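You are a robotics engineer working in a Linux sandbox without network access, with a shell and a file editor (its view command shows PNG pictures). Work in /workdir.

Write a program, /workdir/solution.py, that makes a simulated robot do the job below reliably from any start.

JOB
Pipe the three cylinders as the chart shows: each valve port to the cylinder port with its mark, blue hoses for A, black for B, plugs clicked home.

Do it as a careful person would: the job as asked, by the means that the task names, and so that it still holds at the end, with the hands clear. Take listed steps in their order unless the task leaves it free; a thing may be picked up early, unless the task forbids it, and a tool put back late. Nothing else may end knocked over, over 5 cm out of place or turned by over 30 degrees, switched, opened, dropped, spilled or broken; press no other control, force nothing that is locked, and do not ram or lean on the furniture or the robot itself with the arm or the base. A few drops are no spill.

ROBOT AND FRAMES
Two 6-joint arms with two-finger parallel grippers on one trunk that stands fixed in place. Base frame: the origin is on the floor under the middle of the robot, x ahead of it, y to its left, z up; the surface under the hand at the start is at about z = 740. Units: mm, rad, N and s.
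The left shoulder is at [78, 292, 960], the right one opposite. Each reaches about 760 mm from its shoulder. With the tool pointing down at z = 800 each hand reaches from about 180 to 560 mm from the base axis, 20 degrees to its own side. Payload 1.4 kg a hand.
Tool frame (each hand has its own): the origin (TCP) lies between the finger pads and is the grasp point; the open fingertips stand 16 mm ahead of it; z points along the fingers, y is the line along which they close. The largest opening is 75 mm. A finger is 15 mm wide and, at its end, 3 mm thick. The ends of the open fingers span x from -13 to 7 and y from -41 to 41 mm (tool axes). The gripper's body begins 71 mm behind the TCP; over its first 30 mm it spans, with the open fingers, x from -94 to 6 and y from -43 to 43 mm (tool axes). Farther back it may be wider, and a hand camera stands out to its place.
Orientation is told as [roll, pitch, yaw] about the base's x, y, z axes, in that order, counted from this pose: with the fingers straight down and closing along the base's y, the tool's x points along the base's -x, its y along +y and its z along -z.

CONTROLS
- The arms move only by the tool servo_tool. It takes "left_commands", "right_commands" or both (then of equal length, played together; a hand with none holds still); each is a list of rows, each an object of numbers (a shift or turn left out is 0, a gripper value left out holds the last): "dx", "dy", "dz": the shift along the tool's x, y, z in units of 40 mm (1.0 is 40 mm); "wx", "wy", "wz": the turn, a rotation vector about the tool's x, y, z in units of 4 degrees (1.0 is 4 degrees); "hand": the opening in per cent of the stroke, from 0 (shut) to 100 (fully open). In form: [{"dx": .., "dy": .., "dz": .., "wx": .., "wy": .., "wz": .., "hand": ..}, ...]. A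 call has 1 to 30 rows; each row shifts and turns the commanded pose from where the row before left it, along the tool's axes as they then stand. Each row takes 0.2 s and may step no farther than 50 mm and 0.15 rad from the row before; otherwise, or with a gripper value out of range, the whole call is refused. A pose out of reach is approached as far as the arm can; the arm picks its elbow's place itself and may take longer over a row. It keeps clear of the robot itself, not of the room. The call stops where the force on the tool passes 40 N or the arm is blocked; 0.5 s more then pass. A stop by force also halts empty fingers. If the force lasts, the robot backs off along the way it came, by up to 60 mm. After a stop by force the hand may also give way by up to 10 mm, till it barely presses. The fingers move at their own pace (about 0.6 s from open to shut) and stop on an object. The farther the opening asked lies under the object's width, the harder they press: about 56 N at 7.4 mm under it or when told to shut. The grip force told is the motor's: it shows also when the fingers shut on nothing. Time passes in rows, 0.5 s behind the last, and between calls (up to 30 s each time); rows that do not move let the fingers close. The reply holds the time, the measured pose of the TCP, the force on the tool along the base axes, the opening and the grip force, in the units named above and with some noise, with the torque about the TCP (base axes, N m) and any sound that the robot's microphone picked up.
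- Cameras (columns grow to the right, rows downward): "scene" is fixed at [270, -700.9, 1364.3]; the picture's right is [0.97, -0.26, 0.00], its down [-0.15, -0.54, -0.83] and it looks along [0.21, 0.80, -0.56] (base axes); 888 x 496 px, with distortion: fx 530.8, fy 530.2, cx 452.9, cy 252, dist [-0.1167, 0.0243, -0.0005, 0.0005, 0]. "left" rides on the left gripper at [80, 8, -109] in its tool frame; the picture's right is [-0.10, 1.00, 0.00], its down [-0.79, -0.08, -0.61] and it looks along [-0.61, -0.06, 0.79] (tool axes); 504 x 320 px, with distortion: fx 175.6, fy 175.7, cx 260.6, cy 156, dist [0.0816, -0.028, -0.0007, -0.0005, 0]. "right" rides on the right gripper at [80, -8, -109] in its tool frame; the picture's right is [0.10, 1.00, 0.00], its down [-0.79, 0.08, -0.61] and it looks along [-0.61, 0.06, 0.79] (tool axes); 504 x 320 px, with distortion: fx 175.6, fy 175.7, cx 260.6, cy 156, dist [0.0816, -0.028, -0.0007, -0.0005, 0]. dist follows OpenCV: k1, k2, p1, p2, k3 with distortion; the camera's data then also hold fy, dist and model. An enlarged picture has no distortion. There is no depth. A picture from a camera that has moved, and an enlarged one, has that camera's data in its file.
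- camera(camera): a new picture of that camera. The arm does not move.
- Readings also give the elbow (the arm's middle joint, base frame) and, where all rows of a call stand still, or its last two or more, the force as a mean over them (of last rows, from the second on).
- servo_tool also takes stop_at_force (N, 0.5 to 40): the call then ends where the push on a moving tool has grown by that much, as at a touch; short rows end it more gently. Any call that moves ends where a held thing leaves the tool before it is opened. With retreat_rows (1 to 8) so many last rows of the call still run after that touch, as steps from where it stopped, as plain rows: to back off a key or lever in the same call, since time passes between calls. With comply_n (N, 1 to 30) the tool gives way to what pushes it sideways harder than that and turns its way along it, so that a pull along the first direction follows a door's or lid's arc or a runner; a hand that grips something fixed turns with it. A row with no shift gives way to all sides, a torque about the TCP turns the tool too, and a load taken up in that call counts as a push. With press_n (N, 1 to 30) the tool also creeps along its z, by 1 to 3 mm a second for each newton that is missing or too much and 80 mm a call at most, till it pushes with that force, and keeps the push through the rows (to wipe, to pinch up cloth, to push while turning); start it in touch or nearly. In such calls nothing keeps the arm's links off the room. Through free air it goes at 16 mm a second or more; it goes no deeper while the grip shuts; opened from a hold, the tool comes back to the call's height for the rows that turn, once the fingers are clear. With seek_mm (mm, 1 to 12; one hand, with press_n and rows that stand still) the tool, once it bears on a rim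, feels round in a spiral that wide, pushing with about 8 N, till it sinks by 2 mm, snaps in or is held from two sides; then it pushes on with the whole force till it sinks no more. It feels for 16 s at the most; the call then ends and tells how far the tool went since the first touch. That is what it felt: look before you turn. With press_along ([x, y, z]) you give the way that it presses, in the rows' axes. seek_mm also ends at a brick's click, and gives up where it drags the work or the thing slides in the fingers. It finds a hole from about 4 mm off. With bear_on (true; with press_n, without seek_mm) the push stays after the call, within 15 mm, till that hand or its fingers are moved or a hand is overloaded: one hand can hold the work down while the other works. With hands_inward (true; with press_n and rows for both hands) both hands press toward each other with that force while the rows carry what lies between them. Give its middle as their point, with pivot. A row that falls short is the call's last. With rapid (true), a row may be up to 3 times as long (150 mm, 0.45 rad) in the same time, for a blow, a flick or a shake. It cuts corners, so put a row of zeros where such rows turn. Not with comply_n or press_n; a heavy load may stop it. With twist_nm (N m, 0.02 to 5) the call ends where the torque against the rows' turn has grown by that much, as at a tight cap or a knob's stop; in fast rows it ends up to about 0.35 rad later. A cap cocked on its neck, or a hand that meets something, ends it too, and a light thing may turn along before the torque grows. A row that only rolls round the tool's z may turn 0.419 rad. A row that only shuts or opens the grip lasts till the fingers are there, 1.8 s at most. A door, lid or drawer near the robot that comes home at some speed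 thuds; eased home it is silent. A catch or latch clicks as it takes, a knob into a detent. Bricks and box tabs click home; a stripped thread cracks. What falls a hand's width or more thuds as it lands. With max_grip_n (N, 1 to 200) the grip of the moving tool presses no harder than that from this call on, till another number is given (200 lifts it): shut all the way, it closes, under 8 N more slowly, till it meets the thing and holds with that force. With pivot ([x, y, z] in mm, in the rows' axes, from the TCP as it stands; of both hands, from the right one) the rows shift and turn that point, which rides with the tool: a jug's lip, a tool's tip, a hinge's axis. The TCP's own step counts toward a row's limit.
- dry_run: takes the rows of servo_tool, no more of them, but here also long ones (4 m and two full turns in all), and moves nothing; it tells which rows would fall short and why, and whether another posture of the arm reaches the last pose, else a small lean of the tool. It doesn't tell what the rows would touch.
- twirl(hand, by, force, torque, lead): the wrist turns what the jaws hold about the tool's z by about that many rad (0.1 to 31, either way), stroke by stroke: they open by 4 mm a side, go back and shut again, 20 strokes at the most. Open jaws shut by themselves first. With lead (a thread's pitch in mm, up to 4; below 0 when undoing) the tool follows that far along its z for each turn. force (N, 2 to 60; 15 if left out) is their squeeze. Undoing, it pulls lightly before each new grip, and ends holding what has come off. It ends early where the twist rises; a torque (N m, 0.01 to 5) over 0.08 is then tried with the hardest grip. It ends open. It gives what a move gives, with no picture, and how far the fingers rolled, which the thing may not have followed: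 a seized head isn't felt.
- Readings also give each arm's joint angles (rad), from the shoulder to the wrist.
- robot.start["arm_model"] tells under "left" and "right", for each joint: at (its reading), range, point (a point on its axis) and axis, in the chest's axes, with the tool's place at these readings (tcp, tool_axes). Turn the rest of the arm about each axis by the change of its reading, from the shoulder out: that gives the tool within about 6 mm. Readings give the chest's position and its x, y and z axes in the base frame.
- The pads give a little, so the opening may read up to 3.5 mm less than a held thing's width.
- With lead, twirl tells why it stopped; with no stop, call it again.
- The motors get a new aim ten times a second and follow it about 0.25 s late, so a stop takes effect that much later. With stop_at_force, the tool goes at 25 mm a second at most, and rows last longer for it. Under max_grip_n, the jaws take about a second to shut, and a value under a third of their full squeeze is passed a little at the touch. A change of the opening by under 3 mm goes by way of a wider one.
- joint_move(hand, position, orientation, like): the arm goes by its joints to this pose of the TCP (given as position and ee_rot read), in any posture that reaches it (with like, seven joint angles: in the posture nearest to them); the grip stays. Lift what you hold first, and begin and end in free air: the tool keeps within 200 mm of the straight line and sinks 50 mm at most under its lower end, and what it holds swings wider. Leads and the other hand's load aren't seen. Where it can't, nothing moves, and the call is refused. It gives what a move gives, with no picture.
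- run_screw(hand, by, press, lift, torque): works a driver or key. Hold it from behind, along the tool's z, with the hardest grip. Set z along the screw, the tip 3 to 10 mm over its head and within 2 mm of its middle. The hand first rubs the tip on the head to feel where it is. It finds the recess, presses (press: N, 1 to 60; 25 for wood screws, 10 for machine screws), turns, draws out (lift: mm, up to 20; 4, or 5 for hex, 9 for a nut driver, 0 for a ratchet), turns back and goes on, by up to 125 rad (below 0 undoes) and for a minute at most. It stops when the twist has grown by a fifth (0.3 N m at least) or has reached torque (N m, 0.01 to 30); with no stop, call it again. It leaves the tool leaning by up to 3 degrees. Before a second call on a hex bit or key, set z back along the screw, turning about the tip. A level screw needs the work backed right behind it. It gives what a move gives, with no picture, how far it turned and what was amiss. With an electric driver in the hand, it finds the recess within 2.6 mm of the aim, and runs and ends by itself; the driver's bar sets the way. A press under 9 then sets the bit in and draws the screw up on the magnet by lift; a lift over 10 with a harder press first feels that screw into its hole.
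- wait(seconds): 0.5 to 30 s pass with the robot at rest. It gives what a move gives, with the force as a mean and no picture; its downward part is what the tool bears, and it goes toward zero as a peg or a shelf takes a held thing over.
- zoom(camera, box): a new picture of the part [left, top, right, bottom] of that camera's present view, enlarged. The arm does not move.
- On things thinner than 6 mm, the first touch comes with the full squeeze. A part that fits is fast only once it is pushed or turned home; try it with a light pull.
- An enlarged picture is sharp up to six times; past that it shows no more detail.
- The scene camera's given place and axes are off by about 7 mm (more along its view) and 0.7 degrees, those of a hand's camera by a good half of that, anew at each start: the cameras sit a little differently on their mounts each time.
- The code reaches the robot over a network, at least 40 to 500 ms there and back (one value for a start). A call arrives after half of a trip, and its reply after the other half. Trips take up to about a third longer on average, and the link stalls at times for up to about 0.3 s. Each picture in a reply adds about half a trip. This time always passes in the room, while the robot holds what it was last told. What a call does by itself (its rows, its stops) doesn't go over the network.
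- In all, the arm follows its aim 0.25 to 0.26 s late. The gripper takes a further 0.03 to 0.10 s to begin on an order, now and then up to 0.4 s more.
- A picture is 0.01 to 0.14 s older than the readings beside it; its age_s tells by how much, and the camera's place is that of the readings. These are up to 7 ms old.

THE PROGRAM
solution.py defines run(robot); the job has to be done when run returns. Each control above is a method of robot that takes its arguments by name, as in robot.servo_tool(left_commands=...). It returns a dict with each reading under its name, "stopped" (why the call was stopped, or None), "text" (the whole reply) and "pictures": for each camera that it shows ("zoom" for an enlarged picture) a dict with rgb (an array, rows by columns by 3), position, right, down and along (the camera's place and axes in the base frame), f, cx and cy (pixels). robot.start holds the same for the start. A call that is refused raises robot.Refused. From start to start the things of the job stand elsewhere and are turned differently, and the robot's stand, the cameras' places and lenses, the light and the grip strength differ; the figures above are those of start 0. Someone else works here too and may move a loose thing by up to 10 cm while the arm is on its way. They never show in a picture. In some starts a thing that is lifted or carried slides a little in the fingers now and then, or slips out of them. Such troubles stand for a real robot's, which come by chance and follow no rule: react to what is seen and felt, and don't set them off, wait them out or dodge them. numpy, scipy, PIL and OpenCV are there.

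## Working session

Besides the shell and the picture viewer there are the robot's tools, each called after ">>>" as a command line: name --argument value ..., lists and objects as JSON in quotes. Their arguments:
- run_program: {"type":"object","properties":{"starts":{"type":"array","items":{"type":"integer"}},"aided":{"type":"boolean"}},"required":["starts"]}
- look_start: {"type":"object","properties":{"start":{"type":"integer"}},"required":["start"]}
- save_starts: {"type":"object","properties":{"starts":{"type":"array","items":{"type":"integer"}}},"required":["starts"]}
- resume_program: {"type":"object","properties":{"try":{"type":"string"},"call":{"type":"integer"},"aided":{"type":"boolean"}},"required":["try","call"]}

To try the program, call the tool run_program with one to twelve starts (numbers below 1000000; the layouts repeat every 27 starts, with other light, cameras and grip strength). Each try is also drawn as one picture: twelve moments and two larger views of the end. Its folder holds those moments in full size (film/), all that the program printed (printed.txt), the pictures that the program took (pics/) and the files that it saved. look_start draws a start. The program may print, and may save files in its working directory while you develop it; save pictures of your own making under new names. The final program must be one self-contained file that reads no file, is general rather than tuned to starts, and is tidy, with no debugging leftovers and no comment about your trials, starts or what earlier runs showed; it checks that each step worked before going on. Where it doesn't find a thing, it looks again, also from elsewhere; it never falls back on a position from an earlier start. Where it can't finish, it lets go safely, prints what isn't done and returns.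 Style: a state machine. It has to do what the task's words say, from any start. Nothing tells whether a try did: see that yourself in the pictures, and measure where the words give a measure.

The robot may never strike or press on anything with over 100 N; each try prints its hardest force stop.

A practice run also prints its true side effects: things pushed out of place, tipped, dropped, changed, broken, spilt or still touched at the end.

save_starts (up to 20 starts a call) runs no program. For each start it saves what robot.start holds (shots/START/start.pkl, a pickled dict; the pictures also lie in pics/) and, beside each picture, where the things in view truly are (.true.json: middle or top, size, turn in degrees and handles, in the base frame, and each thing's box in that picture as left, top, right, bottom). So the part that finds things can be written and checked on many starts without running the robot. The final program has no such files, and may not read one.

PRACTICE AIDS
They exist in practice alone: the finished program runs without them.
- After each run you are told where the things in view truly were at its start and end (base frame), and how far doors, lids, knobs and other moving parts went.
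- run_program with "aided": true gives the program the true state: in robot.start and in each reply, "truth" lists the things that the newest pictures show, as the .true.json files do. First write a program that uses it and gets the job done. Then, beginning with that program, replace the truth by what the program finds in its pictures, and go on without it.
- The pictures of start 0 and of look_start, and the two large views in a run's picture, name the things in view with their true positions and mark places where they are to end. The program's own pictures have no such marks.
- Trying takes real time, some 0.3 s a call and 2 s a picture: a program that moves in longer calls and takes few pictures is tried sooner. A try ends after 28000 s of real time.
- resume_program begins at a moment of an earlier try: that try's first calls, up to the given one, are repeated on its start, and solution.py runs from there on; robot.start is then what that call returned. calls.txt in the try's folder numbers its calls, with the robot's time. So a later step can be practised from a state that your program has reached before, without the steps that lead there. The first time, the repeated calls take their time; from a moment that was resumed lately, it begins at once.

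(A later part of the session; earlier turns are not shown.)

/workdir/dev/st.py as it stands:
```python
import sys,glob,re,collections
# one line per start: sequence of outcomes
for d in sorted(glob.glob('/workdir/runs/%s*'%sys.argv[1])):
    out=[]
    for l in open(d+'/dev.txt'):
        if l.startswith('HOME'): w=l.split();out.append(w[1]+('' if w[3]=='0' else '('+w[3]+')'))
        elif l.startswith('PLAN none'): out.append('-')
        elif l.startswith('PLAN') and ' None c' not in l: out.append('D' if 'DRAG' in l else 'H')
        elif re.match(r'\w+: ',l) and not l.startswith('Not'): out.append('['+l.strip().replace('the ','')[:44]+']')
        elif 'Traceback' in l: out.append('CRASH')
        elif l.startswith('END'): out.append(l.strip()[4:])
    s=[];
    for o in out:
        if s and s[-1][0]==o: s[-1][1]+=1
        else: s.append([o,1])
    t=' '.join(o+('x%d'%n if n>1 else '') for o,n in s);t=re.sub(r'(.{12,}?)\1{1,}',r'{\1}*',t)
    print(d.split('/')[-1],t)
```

```bash
cd /workdir/dev; cat src/e_table.py src/e_zplug.py
```

```text
# ---------------------------------------------------------------- the table: plugs and hoses

PLUG_HEIGHT = 8.0
HEX_END = 13.0
STEM_TIP = 27.0
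BOOT_END = 22.0
HOSE_LENGTH = 413.0
TRACE_STEP = 5.0
NO_LINK = 40.0
UNLINKED = 10.0
SURE_LINK = 8.0


@dataclass(eq=False)
class Plug:
    """A loose plug: where the middle of its hexagon is, the way its stem points and how far it dips."""
    colour: str
    place: np.ndarray
    heading: float
    score: float = 0.0
    height: float = PLUG_HEIGHT
    dip: float = 0.0
    SPAN = 10.0

    def pose(self):
        return frame([*self.place, self.height], rotation(Z * self.heading) @ rotation(Y * self.dip))

    def point(self, along):
        return self.place + along * np.array([np.cos(self.heading), np.sin(self.heading)])

    def distances(self, places):
        """How far the places are from the plug's axis, between its boot and its stem."""
        local = (places - self.place) @ rotation(Z * self.heading)[:2, :2]
        return np.hypot(local[:, 0] - np.clip(local[:, 0], -BOOT_END, STEM_TIP - 6), local[:, 1])


class Piece(Plug):
    """A short piece of hose, to be taken like a plug."""
    SPAN = 2.0


def patch(along, across):
    return np.array([(x, y) for x in along for y in across], float)


def ramp(values, low, high):
    return np.clip((values - low) / (high - low), 0, 1)


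class TableMap:
    """The table from above, a millimetre a pixel, sorted by colour into layers.
    Where several pictures show a spot, the first one counts."""

    PARTS = (('hose', 2.0, patch((-20, -18, -16, -14.5), (-3.5, 0, 3.5))),
             ('hose', 1.0, patch((-31, -28, -25), (-1, 1))),
             ('steel', 2.0, patch((-10, -5, 0, 5, 10), (-6, -3, 0, 3, 6))),
             ('brass', 1.5, patch((17, 20, 23), (-1.8, 0, 1.8))),
             ('table', 0.6, patch((20, 24, 28), (-7, 7))),
             ('table', 0.5, patch((-8, 0, 8), (-13, 13))),
             ('table', 0.5, patch((-30, -26), (-7, 7))),
             ('table', 0.5, patch((32, 35), (-2, 2))))

    def __init__(self, views, low, high):
        self.low, self.eye = np.array(low, float), views[0][1][:3, 3]
        xs, ys = np.meshgrid(np.arange(low[0], high[0]), np.arange(low[1], high[1]), indexing='ij')
        points = np.dstack([xs, ys, np.full(xs.shape, PLUG_HEIGHT)])
        bare = (xs < -3) | (np.abs(ys) > 445)
        colour, self.known = np.ones(points.shape, np.float32), np.zeros(xs.shape, bool)
        for picture, camera in views:
            local = carried(inverse(camera), points)
            pixels = picture.pixels(local).astype(np.float32)
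            shown = picture.shows(pixels, 1) & bare & (local[..., 2] > 20)
            if shown.any():
                tile = cv2.remap(picture.rgb, pixels, None, cv2.INTER_LINEAR) + 8
                fresh = shown & ~self.known
                colour[fresh] = tile[fresh] / np.median(tile[shown], axis=0)
                self.known |= shown
        self.front = self.front_edge(np.log(colour))
        self.known &= xs > self.front + 2
        colour[~self.known] = 1.0
        small = np.clip(100 * colour[::2, ::2], 1, 255).astype(np.uint8)
        ground = cv2.resize(cv2.medianBlur(small, 31), xs.shape[::-1]).astype(np.float32) / 100
        self.known &= np.abs(np.log(ground)).max(2) < 0.7
        red, green, blue = cv2.split(np.log(colour / ground))
        light, cold = (red + green) / 2, blue - red
        hose = ramp(cold, 0.45, 0.85)
        thing = np.maximum(ramp(np.abs(light), 0.15, 0.4), ramp(np.abs(cold), 0.07, 0.17))
        self.layers = {'blue': hose, 'black': ramp(-light, 0.5, 0.9) * (1 - hose), 'table': 1 - thing,
                       'steel': thing * (1 - hose) * ramp(cold, -0.2, -0.05) * (1 - 0.6 * ramp(-light, 1.0, 1.4)),
                       'brass': np.maximum(ramp(-cold, 0.03, 0.18), 0.35 * thing * (1 - ramp(cold, 0.0, 0.12)))}
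        for name in self.layers:
            self.layers[name][~self.known] = 0.7 if name == 'table' else 0.15

    def front_edge(self, colour):
        """The x at which the table ends towards the robot, or the map does."""
        alike = self.known & (np.abs(colour[..., 1]) < 0.4) & (np.abs(colour[..., 0] - colour[..., 2]) < 0.12)
        bare_rows = alike.sum(1) > 0.2 * self.known.sum(1)
        beyond = np.flatnonzero(np.convolve(bare_rows, np.ones(12))[:int(max(-200 - self.low[0], 0))] == 0)
        return self.low[0] + beyond.max(initial=0)

    def sample(self, layer, places, outside=0.0):
        layer = self.layers[layer] if isinstance(layer, str) else layer
        index = np.moveaxis(places - self.low, -1, 0)
        return map_coordinates(layer, index, order=1, cval=outside)

    def plug_scores(self, colour, poses):
        """How much the map looks like a plug at each (x, y, heading), from 0 to 1."""
        along = np.c_[np.cos(poses[:, 2]), np.sin(poses[:, 2])][:, None]
        across = along[..., ::-1] * [-1, 1]
        total = 0.0
        for layer, weight, points in self.PARTS:
            places = poses[:, None, :2] + along * points[:, :1] + across * points[:, 1:]
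            share = self.sample(colour if layer == 'hose' else layer, places).mean(1)
            floor = 0.3 if layer == 'table' else 0.05
            total = total + weight * np.log(floor + (1 - floor) * share)
        return np.exp(total / sum(part[1] for part in self.PARTS))

    def plugs(self, colour, random):
        """All that looks like a plug of this colour, the likeliest first."""
        boots = np.argwhere(cv2.blur(self.layers[colour], (7, 7))[::2, ::2] > 0.62) * 2 + self.low
        if not len(boots):
            return []
        headings = np.tile(np.arange(36) * np.pi / 18, len(boots))
        ways = np.c_[np.cos(headings), np.sin(headings)]
        poses = np.c_[np.repeat(boots, 36, axis=0) + 17 * ways, headings]
        brass = cv2.blur(self.layers['brass'], (5, 5))
        poses = poses[self.sample(brass, poses[:, :2] + 20 * ways) > 0.08]
        scores, found = self.plug_scores(colour, poses), []
        while len(poses) and scores.max() > 0.25 and len(found) < 14:
            best = poses[scores.argmax()]
            for size in (2.0, 1.5, 1.0, 0.7):
                trials = best + random.normal(size=(150, 3)) * size * [1, 1, 0.05]
                best = trials[np.argsort(-self.plug_scores(colour, trials))[:10]].mean(0)
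            apart = np.linalg.norm(poses[:, :2] - poses[scores.argmax(), :2], axis=1) > 11
            poses, scores = poses[apart], scores[apart]
            found.append(Plug(colour, best[:2], wrapped(best[2]), self.plug_scores(colour, best[None])[0]))
        return [plug for plug in found if plug.place[0] < -8]

    def centred(self, piece):
        """A piece of hose, shifted sideways to where its hose shows."""
        shifts, across = np.arange(-30, 31), np.array([-np.sin(piece.heading), np.cos(piece.heading)])
        places = np.array([piece.point(along) for along in range(-9, 10, 3)]) + shifts[:, None, None] * across
        shares = np.convolve(self.sample(piece.colour, places).mean(1), np.ones(5) / 5, 'same')
        return replace(piece, place=piece.place + shifts[(shares - np.abs(shifts) / 120).argmax()] * across)

    def spot(self, point):
        """Where a point above the table shows on the map."""
        return (self.eye + (point - self.eye) * (self.eye[2] - PLUG_HEIGHT) / (self.eye[2] - point[2]))[:2]

    def outlet(self, end):
        """Where the hose leaves a loose plug, or the plug in a port, and the way it runs from there."""
        if isinstance(end, Plug):
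            return np.r_[end.point(-BOOT_END), end.heading + np.pi]
        return np.r_[self.spot(carried(home_pose(end), -X * BOOT_END)), np.pi]

    def gaps(self, colour, taken):
        """For each spot, what it costs to suppose that a hose of this colour passes there, if others take these routes."""
        own = ramp(cv2.GaussianBlur(self.layers[colour], (0, 0), 1.0), 0.05, 0.5)
        cv2.polylines(own, [np.int32(route - self.low)[:, ::-1].copy() for route in taken], False, 0.3, 9)
        likelihood = np.maximum(own, 0.25 * np.maximum(1 - self.layers['table'], ~self.known))
        likelihood[:int(self.front + 3 - self.low[0])] = 0.85
        return -1.5 * np.log(0.01 + likelihood)


class Trace:
    """Every way that a hose may take on the map from one of its ends, in even steps. Each state is a
    place and a heading, with its cost over the best one of its step and the state that it came from."""

    TURNS = np.array([0, 0.06, -0.06, 0.14, -0.14, 0.26, -0.26, 0.45, -0.45])

    def __init__(self, table, colour, end, taken=()):
        self.table, self.end, self.gaps = table, end, table.gaps(colour, taken)
        bend = 1.5 * np.log(1 + (self.TURNS / 0.17) ** 2) + (self.TURNS / 0.4) ** 4
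        states = table.outlet(end) + grid((-2, 0, 2), (-2, 0, 2), (-0.3, 0, 0.3))
        costs, earlier = np.zeros(len(states)), 0
        steps = [(states, costs, costs, np.full(len(states), -1))]
        for length in np.arange(TRACE_STEP, HOSE_LENGTH + 90, TRACE_STEP):
            parents = np.repeat(np.arange(len(states)), len(self.TURNS))
            headings = (states[:, 2:] + self.TURNS).ravel()
            ways = TRACE_STEP * np.c_[np.cos(headings), np.sin(headings)]
            places = states[parents, :2] + ways
            costs = (costs[:, None] + bend).ravel() + sum(
                table.sample(self.gaps, np.maximum(places - back * ways, table.low), outside=2.0) for back in (0, 0.5)) / 2
            order = np.argsort(costs)
            cells = np.round(np.c_[places / 2, wrapped(headings) / 0.12])[order] @ [1e6, 1e3, 1]
            kept = order[np.sort(np.unique(cells, return_index=True)[1])[:900]]
            kept = kept[costs[kept] < costs.min() + NO_LINK]
            parents, earlier = parents[kept] + earlier, earlier + len(states)
            states, costs = np.c_[places, headings][kept], costs[kept] - costs.min()
            steps.append((states, costs, np.full(len(kept), length), parents))
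        self.states, self.costs, self.lengths, self.parents = map(np.concatenate, zip(*steps))

    def route(self, index):
        indices = [index]
        while self.parents[indices[-1]] >= 0:
            indices.append(self.parents[indices[-1]])
        return self.states[indices[::-1], :2]

    def to(self, other):
        """How badly the map agrees with a hose to that other end, and its route."""
        loose = isinstance(self.end, Plug) and isinstance(other, Plug)
        expected, leeway = (HOSE_LENGTH, 8) if loose else (HOSE_LENGTH + 10, 18)
        miss = self.states - self.table.outlet(other)
        total = self.costs + (miss[:, :2] ** 2).sum(1) / 32 + 2 * wrapped(miss[:, 2] + np.pi) ** 2
        total = total + np.hypot(1, (self.lengths - expected) / leeway) ** 2 / 2
        too_far = np.linalg.norm(miss[0, :2]) > expected + 2 * leeway
        return min(total.min(), NO_LINK) + NO_LINK * too_far, self.route(total.argmin())

    def onward(self):
        """The likeliest route, as far as the hose shows on the table."""
        route = self.route((self.costs + np.abs(self.lengths - HOSE_LENGTH + 40)).argmin())
        faint = np.convolve(self.table.sample(self.gaps, route, outside=2.0) > 0.9, np.ones(9), 'valid') == 9
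        return route[:next((k for k in np.flatnonzero(faint) if k > 12), len(route))]


@dataclass(eq=False)
class Hose:
    """A hose's ends (a loose plug, a port, or None if it is not found), its route on the map, and
    by what margin the ends belong together."""
    ends: tuple
    route: np.ndarray
    margin: float = 0.0

    def reversed(self):
        return Hose(self.ends[::-1], self.route[::-1], self.margin)

    def is_loose(self):
        return not any(end in PORTS for end in self.ends)

    def holds(self, thing):
        """Whether this plug, or piece of hose, is part of the hose."""
        return (any(likeness(thing, end) > 0.95 for end in self.ends)
                or (self.route == thing.place).all(1).any())


def home_pose(port):
    """The pose of a plug that is home in the port."""
    return frame(PORTS[port] - X * HEX_END)


def pairings(indices, single):
    """Every way to pair the indices off that leaves at most so many single."""
    if len(indices) < 2:
        return [[]] if len(indices) <= single else []
    first, rest = indices[0], indices[1:]
    return (pairings(rest, single - 1) if single else []) + [
        [(first, other)] + pairs for other in rest for pairs in pairings([k for k in rest if k != other], single)]


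def best_pairs(costs, unseen):
    """The likeliest pairing of the ends in sight, each pair with how much worse the best one without it is."""
    options = sorted((sum(costs[pair] - UNLINKED for pair in pairs), pairs)
                     for pairs in pairings(list(range(len(costs))), unseen))
    least, best = options[0]
    return [(*pair, next((cost - least for cost, pairs in options if pair not in pairs), NO_LINK)) for pair in best]


def likeness(one, other):
    """From 0 to 1: how nearly two ends lie alike."""
    if isinstance(one, Plug) and isinstance(other, Plug):
        apart = np.hypot(np.linalg.norm(one.place - other.place), 25 * wrapped(one.heading - other.heading))
        return (one.colour == other.colour) / (1 + (apart / 40) ** 2)
    return float(one == other)


def find_hoses(tables, colour, ends, unseen, earlier, loops):
    """Joins the ends of one colour into hoses, by the maps and by which ends belonged together earlier."""
    traces = [[Trace(table, colour, end) for end in ends] for table in tables]
    costs, routes = np.full((len(ends), len(ends)), np.inf), {}
    for row in traces:
        for i, j in combinations(range(len(ends)), 2):
            (there, route), (back, return_route) = row[i].to(ends[j]), row[j].to(ends[i])
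            if (there + back) / 2 < costs[i, j]:
                costs[i, j], routes[i, j] = (there + back) / 2, route if there < back else return_route[::-1]
    fitted = np.array([not isinstance(end, Plug) for end in ends], bool)
    for hose in earlier:
        first, second = (np.array([likeness(old, end) for end in ends]) for old in hose.ends)
        others = fitted & (first + second == 0)
        known = np.outer(first, second) - np.outer(others, np.maximum(first, second) ** 2)
        costs = costs - (known + known.T) * min(hose.margin, 15)
    hoses = [Hose((ends[i], ends[j]), routes[i, j], margin) for i, j, margin in best_pairs(costs, unseen)
             if margin > SURE_LINK or isinstance(ends[i], Plug) and isinstance(ends[j], Plug)]
    taken = loops + [hose.route for hose in hoses]
    return hoses + [Hose((end, None), Trace(tables[0], colour, end, taken).onward()) for end in ends
                    if not any(end in hose.ends for hose in hoses)]


def find_loops(table, plugged):
    """The routes of the hoses that have both plugs home."""
    return [Trace(table, colour_of(port), port).to(other_port(port))[1]
            for port in plugged if port[0] == 'valve' and other_port(port) in plugged]


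def remembered(hoses, earlier):
    """The hoses with both ends found, and those of the earlier ones that they say nothing about."""
    whole = [hose for hose in hoses if hose.ends[1] is not None]
    return whole + [old for old in earlier if all(
        likeness(end, other) < 0.7 for end in old.ends for hose in whole for other in hose.ends)]


def stands_apart(plug, others):
    """Whether the plug does not mostly lie within one of the others."""
    spine = np.array([plug.point(along) for along in np.linspace(-BOOT_END, HEX_END, 8)])
    return all((other.distances(spine) < 10.5).mean() < 0.5 for other in others)


# ---------------------------------------------------------------- a plug from close by

HEX_CORNER = 8.66
BEVEL = 0.45
BOOT_RADII = (5.9, 3.55)
STEM_RADIUS = 3.0
PLUG_AGREEMENT = 0.37
PLUG_PROFILE = ((-BOOT_END - 0.01, -BOOT_END, -HEX_END, 0.01 - HEX_END, HEX_END, HEX_END + 0.01, STEM_TIP, STEM_TIP + 0.01),
                (2.5, BOOT_RADII[1], BOOT_RADII[0], 7.4, 7.4, STEM_RADIUS, STEM_RADIUS, 0))


def radial(angle):
    return np.cos(angle) * Z + np.sin(angle) * Y


def plug_edges(colour, roll, eye):
    """The edges of a plug, its hexagon rolled so far, that show from this point of its frame."""
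    edges, channel, none = Edges(0.12), NOT_BLUE if colour == 'blue' else LIGHT, np.zeros(3)
    for angle in roll + np.arange(6) * np.pi / 3:
        first, second = HEX_CORNER * radial(angle), HEX_CORNER * radial(angle + np.pi / 3)
        face, neighbour = radial(angle + np.pi / 6), radial(angle - np.pi / 6)
        facing, rear, front = face @ eye > 7.5, -HEX_END * X, HEX_END * X
        if facing:
            edges.line(rear + BEVEL * X + first, rear + BEVEL * X + second, -face, none, LIGHT, 7)
            edges.line(front + first, front + second, face, none, ANY_CHANGE, 7, 0.8)
        else:
            edges.line(rear + first, rear + second, face, none, ANY_CHANGE, 5, 0.6)
        if facing or neighbour @ eye > 7.5:
            edges.line(rear + first, front + first, unit(np.cross(X, eye)), none, ANY_CHANGE, 6, 0.4)
    edges.circle(-HEX_END * X, Z, Y, BOOT_RADII[0], channel, 28)
    edges.circle(-BOOT_END * X, Z, Y, BOOT_RADII[1], ANY_CHANGE, 14, weight=0.6)
    edges.circle(STEM_TIP * X, Z, Y, STEM_RADIUS, ANY_CHANGE, 10, weight=0.5)
    taper, bearing = (BOOT_RADII[0] - BOOT_RADII[1]) / (BOOT_END - HEX_END), np.arctan2(eye[1], eye[2])
    grazing = np.arccos(np.clip((BOOT_RADII[0] + taper * (eye[0] + HEX_END)) / np.hypot(*eye[1:]), -1, 1))
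    for side in (1, -1):
        out = radial(bearing + side * grazing)
        edges.line(BOOT_RADII[0] * out - HEX_END * X, BOOT_RADII[1] * out - BOOT_END * X, out, none, channel, 7)
        out = STEM_RADIUS * radial(bearing + side * np.pi / 2)
        edges.line(out + HEX_END * X, out + STEM_TIP * X, out, none, ANY_CHANGE, 6, 0.6)
    points = edges.rows[:, None, :3]
    rays = points + unit(eye - points) * np.arange(0.5, 40)[:, None]
    covered = np.linalg.norm(rays[..., 1:], axis=-1) < np.interp(rays[..., 0], *PLUG_PROFILE) - 0.15
    return edges.only(~covered.any(1))


class Grain:
    """Where a picture has edges, faint or strong, and which way they run: a complex number of
    twice the edge's angle for each pixel."""

    def __init__(self, picture):
        self.picture, self.blurs = picture, {}
        lifted = cv2.GaussianBlur(16 * np.sqrt(picture.rgb + 4), (0, 0), 0.9)
        squares = ((np.gradient(lifted, axis=1) + 1j * np.gradient(lifted, axis=0)) ** 2).mean(2)
        squares = squares / (cv2.GaussianBlur(np.abs(squares), (0, 0), 3) + 0.5 * np.abs(squares) + 1)
        self.field = np.dstack([squares.real, squares.imag]).astype(np.float32)

    def scores(self, edges, seen, centre, twists, blur):
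        """The mean agreement with the edges, blurred by so many mm, for each twist of the pose."""
        rows, _, normals, scale = edges.in_view(self.picture, seen)
        if not len(rows):
            return np.zeros(len(twists))
        sigma = round(max(blur * np.median(scale), 0.5), 1)
        if sigma not in self.blurs:
            self.blurs[sigma] = cv2.GaussianBlur(self.field, (0, 0), sigma)
        turns = Rotation.from_rotvec(twists[:, 3:]).as_matrix()
        points = (rows[:, :3] - centre) @ turns.transpose(0, 2, 1) + centre + twists[:, None, :3]
        pixels = self.picture.pixels(carried(seen, points)).astype(np.float32)
        doubled = np.c_[normals[:, 0] ** 2 - normals[:, 1] ** 2, 2 * normals[:, 0] * normals[:, 1]]
        return (cv2.remap(self.blurs[sigma], pixels, None, cv2.INTER_LINEAR) * doubled).sum(2) @ rows[:, 13] / edges.rows[:, 13].sum()


def fit_plug(picture, camera, colour, expected, doubt, random):
    """A plug's pose near the expected one, and how well its edges agree with the picture.
    The doubt is that of a twist about the middle of the hexagon's rear face."""
    grain, expected, centre, starts, fits = Grain(picture), inverse(camera) @ expected, -HEX_END * X, [], []
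    for roll in np.arange(5) * np.pi / 15:
        edges = plug_edges(colour, roll, inverse(expected)[:3, 3])
        twists = random.multivariate_normal(np.zeros(6), doubt, 5000)
        for twist in twists[np.argsort(-grain.scores(edges, expected, centre, twists, 0.5))[:6]]:
            seen = expected @ twist_frame(twist, centre)
            for blur in (0.4, 0.3, 0.2):
                trials = random.multivariate_normal(np.zeros(6), blur ** 2 * sight_doubt(seen), 250)
                scores = grain.scores(edges, seen, centre, trials, blur)
                seen = seen @ twist_frame(trials[np.argsort(-scores)[:3]].mean(0), centre)
            starts.append((scores.max(), roll, seen))
    for _, roll, seen in sorted(starts, key=lambda start: -start[0])[:8]:
        edges = plug_edges(colour, roll, inverse(seen)[:3, 3])
        seen = edges.fit([picture], seen, centre, doubt + spread(0, [6, 0, 0]), (0.7, 0.5, 0.4, 0.3))[0]
        fits.append((camera @ seen, grain.scores(edges, seen, centre, np.zeros((1, 6)), 0.1)[0]))
    return max(fits, key=lambda fit: fit[1])


def examine(arm, plug, random):
    """The loose plug as a close-up shows it, or None if there is no plug."""
    picture = close_up(arm, carried(plug.pose(), 2 * X), 6)
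    camera = arm.camera(picture.joints)
    pose, agreement = fit_plug(picture, camera, plug.colour, plug.pose(), spread([3.5, 3.5, 1.5], [3, 6, 4]), random)
    if agreement < PLUG_AGREEMENT:
        return None
    place, eye, dip = pose[:3, 3], camera[:3, 3], -np.arcsin(pose[2, 0])
    height = max(place[2], PLUG_HEIGHT + HEX_END * max(abs(dip) - 0.03, 0))
    place = place + (eye - place) * (height - place[2]) / (eye[2] - place[2])
    return Plug(plug.colour, place[:2], np.arctan2(pose[1, 0], pose[0, 0]), plug.score, height, dip)


def protrusion(arm, port, random):
    """How far a close-up shows the port's plug to stand out of its home; infinite if it shows the bare rings."""
    picture = close_up(arm, PORTS[port] - 10 * X, 5)
    camera, rings, home = arm.camera(picture.joints), add_rings(Edges(), port), home_pose(port)
    pose, agreement = fit_plug(picture, camera, colour_of(port), shifted(home, -3 * X), spread([4, 2, 2], [3, 2, 2]), random)
    if agreement > 0.3:
        miss, sight = (pose - home)[:3, 3], pose[:3, 3] - camera[:3, 3]
        return miss[2] * sight[0] / sight[2] - miss[0]
    seen = rings.search(picture, inverse(camera), PORTS[port], spread(2.5, 0.1), (1.5, 1, 0.7), random)
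    _, _, count, share = rings.fit([picture], seen, PORTS[port], spread(1, 0.1), (1.5, 1.2))
    return np.inf if count * share > 0.7 * len(rings.rows) else 0.0


def sight_doubt(seen):
    """How a pose that looks nearly right may still be off: mostly along the line of sight."""
    sight = unit(inverse(seen)[:3, 3])
    return spread(1.2, [9, 6, 4]) + 60 * np.pad(np.outer(sight, sight), (0, 3))
```

```bash
cd /workdir/dev; python3 st.py 033 | cut -c1-700; ls /workdir/runs | tail -12; cat pw.py; cat ld.py
```

```text
033_start16 v1B c1B v1A(1) c1A v3B c3B v3A [pick: right arm was held back on its way] c3A(3) H v2A(2) c2A(1) v2B c2B calls 765 real 1905
033_start17 v3A c3A v3B c3B v1A(1) c1A v1B c1B v2B D [drag: a place is out of left arm's reach] D H c2B v2A c2A(2) calls 819 real 2221
033_start18 v3A c3A [back_out: plug does not go into valve 3B] H c3B v3B v1A c1A v1B c1B v2A c2A v2B c2B calls 767 real 2140
033_start19 v3B c3B v3A c3A v1B c1B c1A D v1A v2A c2A Hx2 v2B(1) c2B calls 752 real 2098
033_start20 v3B c3B v3A c3A v1B c1B Hx2 c1A Dx2 - Dx3 v1A v2A c2A [pick: plug is not where it was seen] H v2B H c2B calls 949 real 2536
033_start21 v3B c3B v3A c3A [align: plug sits too badly in fingers for va] H v1A c1A c1B v1B v2A c2A Hx2 [hoist: right arm was held back on its way] v2B c2B calls 823 real 2258
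033_start23 v3A [pick: right arm was held back on its way] c3A [pick: fingers shut to 0 mm, not on plug alon] v1B c1B c3B{ - [pick: plug is not where it was seen]}* D v3B c1A v1A(3) v2A [pick: left arm was held back on its way] [lay_down: left arm was held back on its way] D c2A H [pick: right arm was held back on its way] v2B c2B calls 899 real 2407
033_start24 v3A c3A v3B c3B v1B c1B c1A(4) Dx3 - D - Dx3{ H [pick: plug is not where it was seen]}* calls 782 real 2241
032_start11
032_start12
032_start14
032_start8
033_start16
033_start17
033_start18
033_start19
033_start20
033_start21
033_start23
033_start24
from fake import *
import time,lib
# pw.py run:picno ... all wishes of the planner at a logged plan
def F(e): return '?' if e is None else '%s(%.0f,%.0f,%.0f)'%(e.colour[:3],*e.place,np.degrees(e.heading)) if isinstance(e,Plug) else e[0][0]+e[1]
def load(arg):
    n,k=arg.split(':');R=Run(n);pi=[i for i in R.kind('plan') if i<int(k)][-1];first=[s for s in surveys(R) if s<=pi][-1]
    for i in R.kind('pic'):
        if i<first and (r:=R.get(i))['box'] is None: R.arms[r['side']].calibration.values=r['values']
    M=survey_at(R,first);E=lambda e:Plug(*e) if e is not None and len(e)>2 else e
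    H=[Hose(tuple(map(E,e)),r,m) for e,r,m in R.get(pi)['hoses']];P=[e for h in H for e in h.ends if isinstance(e,Plug)]
    return M,P,H,Planner(list(R.arms.values()),M.plugged,M,P,H,find_loops(M,M.plugged),[])
def G(m): return '-' if m is None else '%s sw%.0f t%.0f gc%.0f %s c%.0f'%(m.grasp.arm.side[0],np.degrees(m.grasp.swing),np.degrees(m.grasp.tilt),m.grasp.cost,F(m.spot or m.landing) if (m.spot or m.landing) else '',m.cost)
if __name__=='__main__':
  ims=[]
  for arg in sys.argv[1:]:
    v=arg.endswith('v');arg=arg.rstrip('v');M,P,H,PL=load(arg);print(arg)
    if v:
      for h in H+[h.reversed() for h in H]:
        if h.is_loose() and h.ends[0] is not None:
            for port in open_ports(M.plugged):
                if colour_of(port)==h.ends[0].colour and other_port(port) not in M.plugged and PL.takers(port):
                    print('  ',F(h.ends[0]),F(port),'out %.0f land %.0f'%(PL.outlook(h,port),PL.landings(port)[0][0]),'| D',G(PL.direct(h.ends[0],port)),'| H',G(PL.handover(h.ends[0],port)))
    t=time.time();m=PL.choose(True);print('  ->',m and F(m.grasp.plug),m and m.port and F(m.port),G(m),'%.0fs'%(time.time()-t))
    im=mapimg(M,P,1.0,rgbmap(M))
    if m:
        pts=[m.grasp.plug.place]+([m.landing.place] if m.landing is not None else [])+[m.spot.place if m.spot else PORTS[m.port][:2]]
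        for a,b in zip(pts,pts[1:]): cv2.arrowedLine(im,M.f(a),M.f(b),(0,0,255),1,tipLength=.05)
    ims.append(cv2.resize(label(im[:305,20:-20],arg),None,fx=.72,fy=.72,interpolation=cv2.INTER_AREA))
  mont(ims,'/workdir/v/a.png',2)
import sys,glob,re
for d in sorted(glob.glob('/workdir/runs/%s*'%sys.argv[1])):
    out=[];cur=None;home=False
    for l in open(d+'/dev.txt'):
        if l.startswith('PLAN') and 'land' in l and 'DRAG' not in l:
            m=re.findall(r'\((-?\d+),(-?\d+),(-?\d+)',l);cur=(re.search(r'-> (\w+)',l).group(1),l.split()[2][0],m[0],m[-1]);home=False
        elif l.startswith('HOME') and cur: home=True
        elif l.startswith('   links') and cur and home:
            w=[x for x in l.split() if cur[0] in x];e=re.search(r'\((-?\d+),(-?\d+),(-?\d+)',w[0]) if w else None
            out.append('%s%s %s,%s>%s,%s=%s'%(cur[0],cur[1],*cur[2][:2],*cur[3][:2],','.join(e.groups()) if e else '?'));cur=None
    print(d.split('start')[-1],' | '.join(out))
```

```bash
cd /workdir/runs; grep -n "back_out: " 033_start18/dev.txt; awk '/^PLAN/{c++} c==3' 033_start18/dev.txt | cut -c1-170 | head -60
```

```text
122:back_out: the plug does not go into valve 3B
PLAN 4s right bla(-117,-120,-95|0.84) sw 24 ln 0 t 30 gc 2.5 -> v3B None c 39 land bla(-105,-460,-90|0.00) pic 108
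   links blu(-127,170,88|0.97)-blu(-141,-288,-91|0.94):44 blu(-193,162,94|0.95)-blu(-185,-292,-78|0.92):44 bla(-160,319,80|0.91)-bla(-227,-136,-99|0.88):109 bla(-75,338,8
   loc 108 plan right (127, 0.94) None
pick call 153 pic 110
   fit pick 110 0.61 [ 1.4  2.3 -4.4 -1.6 -2.7 -1.1] bla(-117,-120,-95|0.84)
   steer 2 [-0.3 -0.9  0.1]
   gap 16.0
align call 174 pic 112
   steer 2 [-0.3 -0.6  0.4]
   fit align 112 0.63 [-11.6   0.6  -2.9  -6.1   1.5  -0.3] 
   loc 114 align right (396, 0.89) [-0.1 -0.3 -0.2 -0.1 -0.   0.2]
   tip [-30.   -0.2  -3.2] True
enter call 182 pic 117
   steer 1 [-0.2  0.6 -0.4]
   push 5 [ 7.9 -1.4 -0.1] [-12.2, -3.0, 1.4] 15.9
   fit enter 117 0.67 [-0.5 -0.   0.2 -6.   0.1 -0. ] 
   loc 119 enter right (317, 0.84) [-0.9  0.3  0.2  0.1  0.1  0.4]
   tip [ 6.4 -0.2  0.2] True
   push 24 [17.4 -4.9  2.8] [-35.0, -4.9, 1.6] 16.0
   push 2 [11.8 -1.5 -0.3] [-9.2, -1.2, 2.2] 16.0
   ! 191 servo_tool stopped in row 13 (right hand): the arm was blocked (hand on something outs []
   push 28 [13.3 -1.1  1.5] [0.2, 1.9, 0.5] 16.0
   push 2 [11.5 -1.5  0.1] [-10.2, -2.0, -0.5] 16.0
enter call 194 pic 122
   steer 5 [ 1.3 -2.1  0.7]
   push 5 [ 9.7 -1.4  0.5] [-12.3, -3.4, 1.0] 15.9
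   fit enter 122 0.67 [ 0.3 -0.  -0.  -6.7  0.8  0.2] 
   loc 124 enter right (315, 0.86) [-1.1  0.   0.2  0.1  0.   0.4]
   tip [ 8.7 -0.2  0.3] True
   ! 205 servo_tool stopped in row 10 (right hand): the arm was blocked (hand on something outs []
   push 24 [13.2 -1.1  1. ] [-0.4, 0.2, 0.6] 15.9
   push 2 [12.3 -1.6 -0.1] [-8.2, 0.1, 1.9] 15.9
   ! 207 servo_tool stopped in row 13 (right hand): the arm was blocked (hand on something outs []
   push 28 [13.3 -1.2  1. ] [1.0, 1.7, 1.1] 15.9
   push 2 [12.3 -1.6 -0.2] [-8.0, -0.2, 2.1] 15.9
enter call 210 pic 127
   steer 1 [-0.1  0.1 -0.7]
   push 5 [10.  -1.6  0.5] [-13.0, -3.3, 0.8] 15.7
   fit enter 127 0.67 [ 0.2  0.  -0.  -7.2  0.7  0.1] 
   loc 129 enter right (314, 0.85) [-1.1  0.2  0.2  0.1  0.   0.4]
   tip [ 9.  -0.3  0.3] True
   ! 217 servo_tool stopped in row 10 (right hand): the arm was blocked (hand on something outs []
   push 24 [13.3 -1.   0.8] [-0.5, 1.2, 0.2] 15.9
   push 2 [12.4 -1.5 -0.1] [-9.6, -1.9, 0.8] 15.9
   ! 219 servo_tool stopped in row 13 (right hand): the arm was blocked (hand on something outs []
   push 28 [14.8 -1.3  1.7] [0.1, 3.7, 1.2] 15.9
   push 2 [12.8 -1.7 -0.1] [-10.1, -1.8, -0.2] 15.9
back_out: the plug does not go into valve 3B
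recover call 222 pic 132
   loc 132 survey right (398, 0.86) [-0.9  0.  -1.2 -0.3 -0.  -0.2]
   fit count 140 0.38 [-4.3 -1.8 -0.5  6.1 10.3  2.5] bla(-25,-209,-86|0.69)
   count 10 unseen 0 0
```

```bash
cd /workdir/runs; grep -E "^(PLAN|HOME|[a-z_]+: )" 033_start24/dev.txt | cut -c1-150; cd /workdir/dev; python3 ld.py 033
```

```text
PLAN 9s right blu(-58,-288,-88|0.88) sw 0 ln 0 t 30 gc 0.0 -> v3A None c 55 land blu(-105,-422,-90|0.00) pic 52
HOME v3A tries 0 n 1
PLAN 0s right blu(-100,-418,-86|0.87) sw 0 ln 0 t 30 gc 0.0 -> c3A None c 0  pic 89
HOME c3A tries 0 n 2
PLAN 6s right bla(-102,-211,-94|0.75) sw 0 ln 0 t 30 gc 0.0 -> v3B None c 46 land bla(-105,-460,-90|0.00) pic 126
HOME v3B tries 0 n 3
PLAN 0s right bla(-133,-397,-83|0.81) sw 0 ln 0 t 30 gc 0.0 -> c3B None c 0  pic 169
HOME c3B tries 0 n 4
PLAN 3s left bla(-25,366,90|0.80) sw 0 ln -22 t 30 gc 6.9 -> v1B None c 62 land bla(-105,422,90|0.00) pic 214
HOME v1B tries 0 n 5
PLAN 0s left bla(-117,395,102|0.83) sw 0 ln 0 t 30 gc 0.0 -> c1B None c 0  pic 253
HOME c1B tries 0 n 6
PLAN 4s right blu(-189,-287,-89|0.90) sw 0 ln 0 t 30 gc 0.0 -> c1A None c 66 land blu(-90,-130,-90|0.00) pic 296
HOME c1A tries 4 n 7
PLAN 1s right blu(-127,28,-88|0.00) sw 180 ln 0 t 30 gc 0.4 -> DRAG blu(-80,-75,-97|0.00) c 5 land blu(-79,-69,-97|0.00) pic 355
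PLAN 2s right blu(-109,-64,-99|0.00) sw 180 ln 0 t 30 gc 0.0 -> DRAG blu(-80,-125,-96|0.00) c 2 land blu(-80,-125,-96|0.00) pic 386
PLAN 2s right blu(-115,-47,-101|0.00) sw 180 ln 0 t 30 gc 0.0 -> DRAG blu(-160,0,-119|0.00) c 2 land blu(-160,0,-119|0.00) pic 417
PLAN none 1 pic 442
PLAN 1s right blu(-145,-8,-116|0.00) sw 180 ln 0 t 30 gc 0.0 -> DRAG blu(-160,50,-127|0.00) c 3 land blu(-160,50,-127|0.00) pic 461
PLAN none 1 pic 492
PLAN 5s left blu(-200,32,-137|0.00) sw 0 ln 0 t 30 gc 0.3 -> DRAG blu(-80,-100,-96|0.00) c 5 land blu(-80,-100,-96|0.00) pic 521
PLAN 2s right blu(-66,-127,171|0.00) sw 180 ln 0 t 30 gc 0.6 -> DRAG blu(-80,-150,-95|0.00) c 5 land blu(-80,-150,-95|0.00) pic 552
PLAN 2s right blu(-83,-121,-179|0.00) sw 180 ln 0 t 30 gc 0.0 -> DRAG blu(-80,-125,-96|0.00) c 4 land blu(-80,-125,-96|0.00) pic 573
PLAN 1s right blu(-73,-161,-137|0.92) sw 180 ln 0 t 30 gc 8.0 -> v1A blu(-160,0,-100|0.00) c 18  pic 598
pick: the plug is not where it was seen
PLAN 0s right blu(-72,-162,-137|0.92) sw 192 ln 0 t 30 gc 12.2 -> v1A blu(-160,0,-100|0.00) c 22  pic 629
pick: the plug is not where it was seen
16 v1Bl -99,262>-105,422=-95,429,82 | v1Al -79,157>-125,425=-111,420,70 | v3Br -30,-222>-105,-460=-121,-387,-63 | v3Ar -85,-290>-160,-422=-140,-400,-80 | v2Al -137,36>-130,384=-139,382,75 | v2Br -214,314>-160,-384=-183,-334,-77
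17 v3Ar -57,-253>-105,-422=-110,-411,-86 | v3Br -116,-168>-105,-460=-115,-456,-79 | v1Al -137,197>-105,460=-158,465,94 | v1Bl -31,275>-105,422=-96,431,73 | v2Br -79,-274>-160,-384=-135,-317,-71 | v2Al -221,355>-130,384=-241,375,104
18 v3Ar -77,-347>-105,-422=-83,-417,-87 | c3Br -115,68>-105,21=-82,12,71 | v1Al -125,168>-105,460=-101,450,86 | v1Bl -161,315>-105,422=-85,429,85 | v2Al -192,294>-130,384=-136,378,76 | v2Br -84,-443>-160,-384=-165,-333,-94
19 v3Br -106,-174>-105,-460=-105,-448,-90 | v3Ar -60,-265>-105,-422=-103,-408,-60 | v1Bl -47,316>-105,422=-113,421,92 | c1Ar -207,-342>-105,-165=-131,-193,-82 | v2Al -207,233>-105,384=-111,395,77 | v2Br -217,-133>-160,-384=-178,-372,-92
20 v3Br -109,-166>-105,-460=-69,-448,-68 | v3Ar -69,-332>-105,-422=-115,-399,-61 | v1Bl -71,232>-105,422=-108,413,83 | c1Al -185,-305>-105,-165=-135,-182,-76 | v2Al -205,249>-130,384=-143,374,81 | v2Br -119,-219>-160,-384=-244,-307,-143
21 v3Br -33,-186>-105,-460=-104,-395,-86 | v3Ar -82,-272>-105,-422=-100,-391,-59 | v1Al -106,61>-160,460=-185,461,89 | c1Bl -94,437>-105,-21=-24,5,-42 | v2Ar -216,203>-125,349=-119,325,62 | v2Br -190,266>-160,-384=-171,-266,-68
23 v3Ar -53,-317>-105,-422=-95,-413,-89 | v1Bl -120,251>-105,422=-94,419,86 | c3Br -80,225>-105,21=? | c1Ar -187,-283>-105,-165=-149,-175,-90 | v2Al -122,182>-130,384=-35,346,27 | v2Br -127,-28>-130,-384=-134,-369,-74
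24 v3Ar -58,-288>-105,-422=-100,-418,-86 | v3Br -102,-211>-105,-460=-133,-397,-83 | v1Bl -25,366>-105,422=-117,395,102 | c1Ar -189,-287>-90,-130=-151,-100,-99
```

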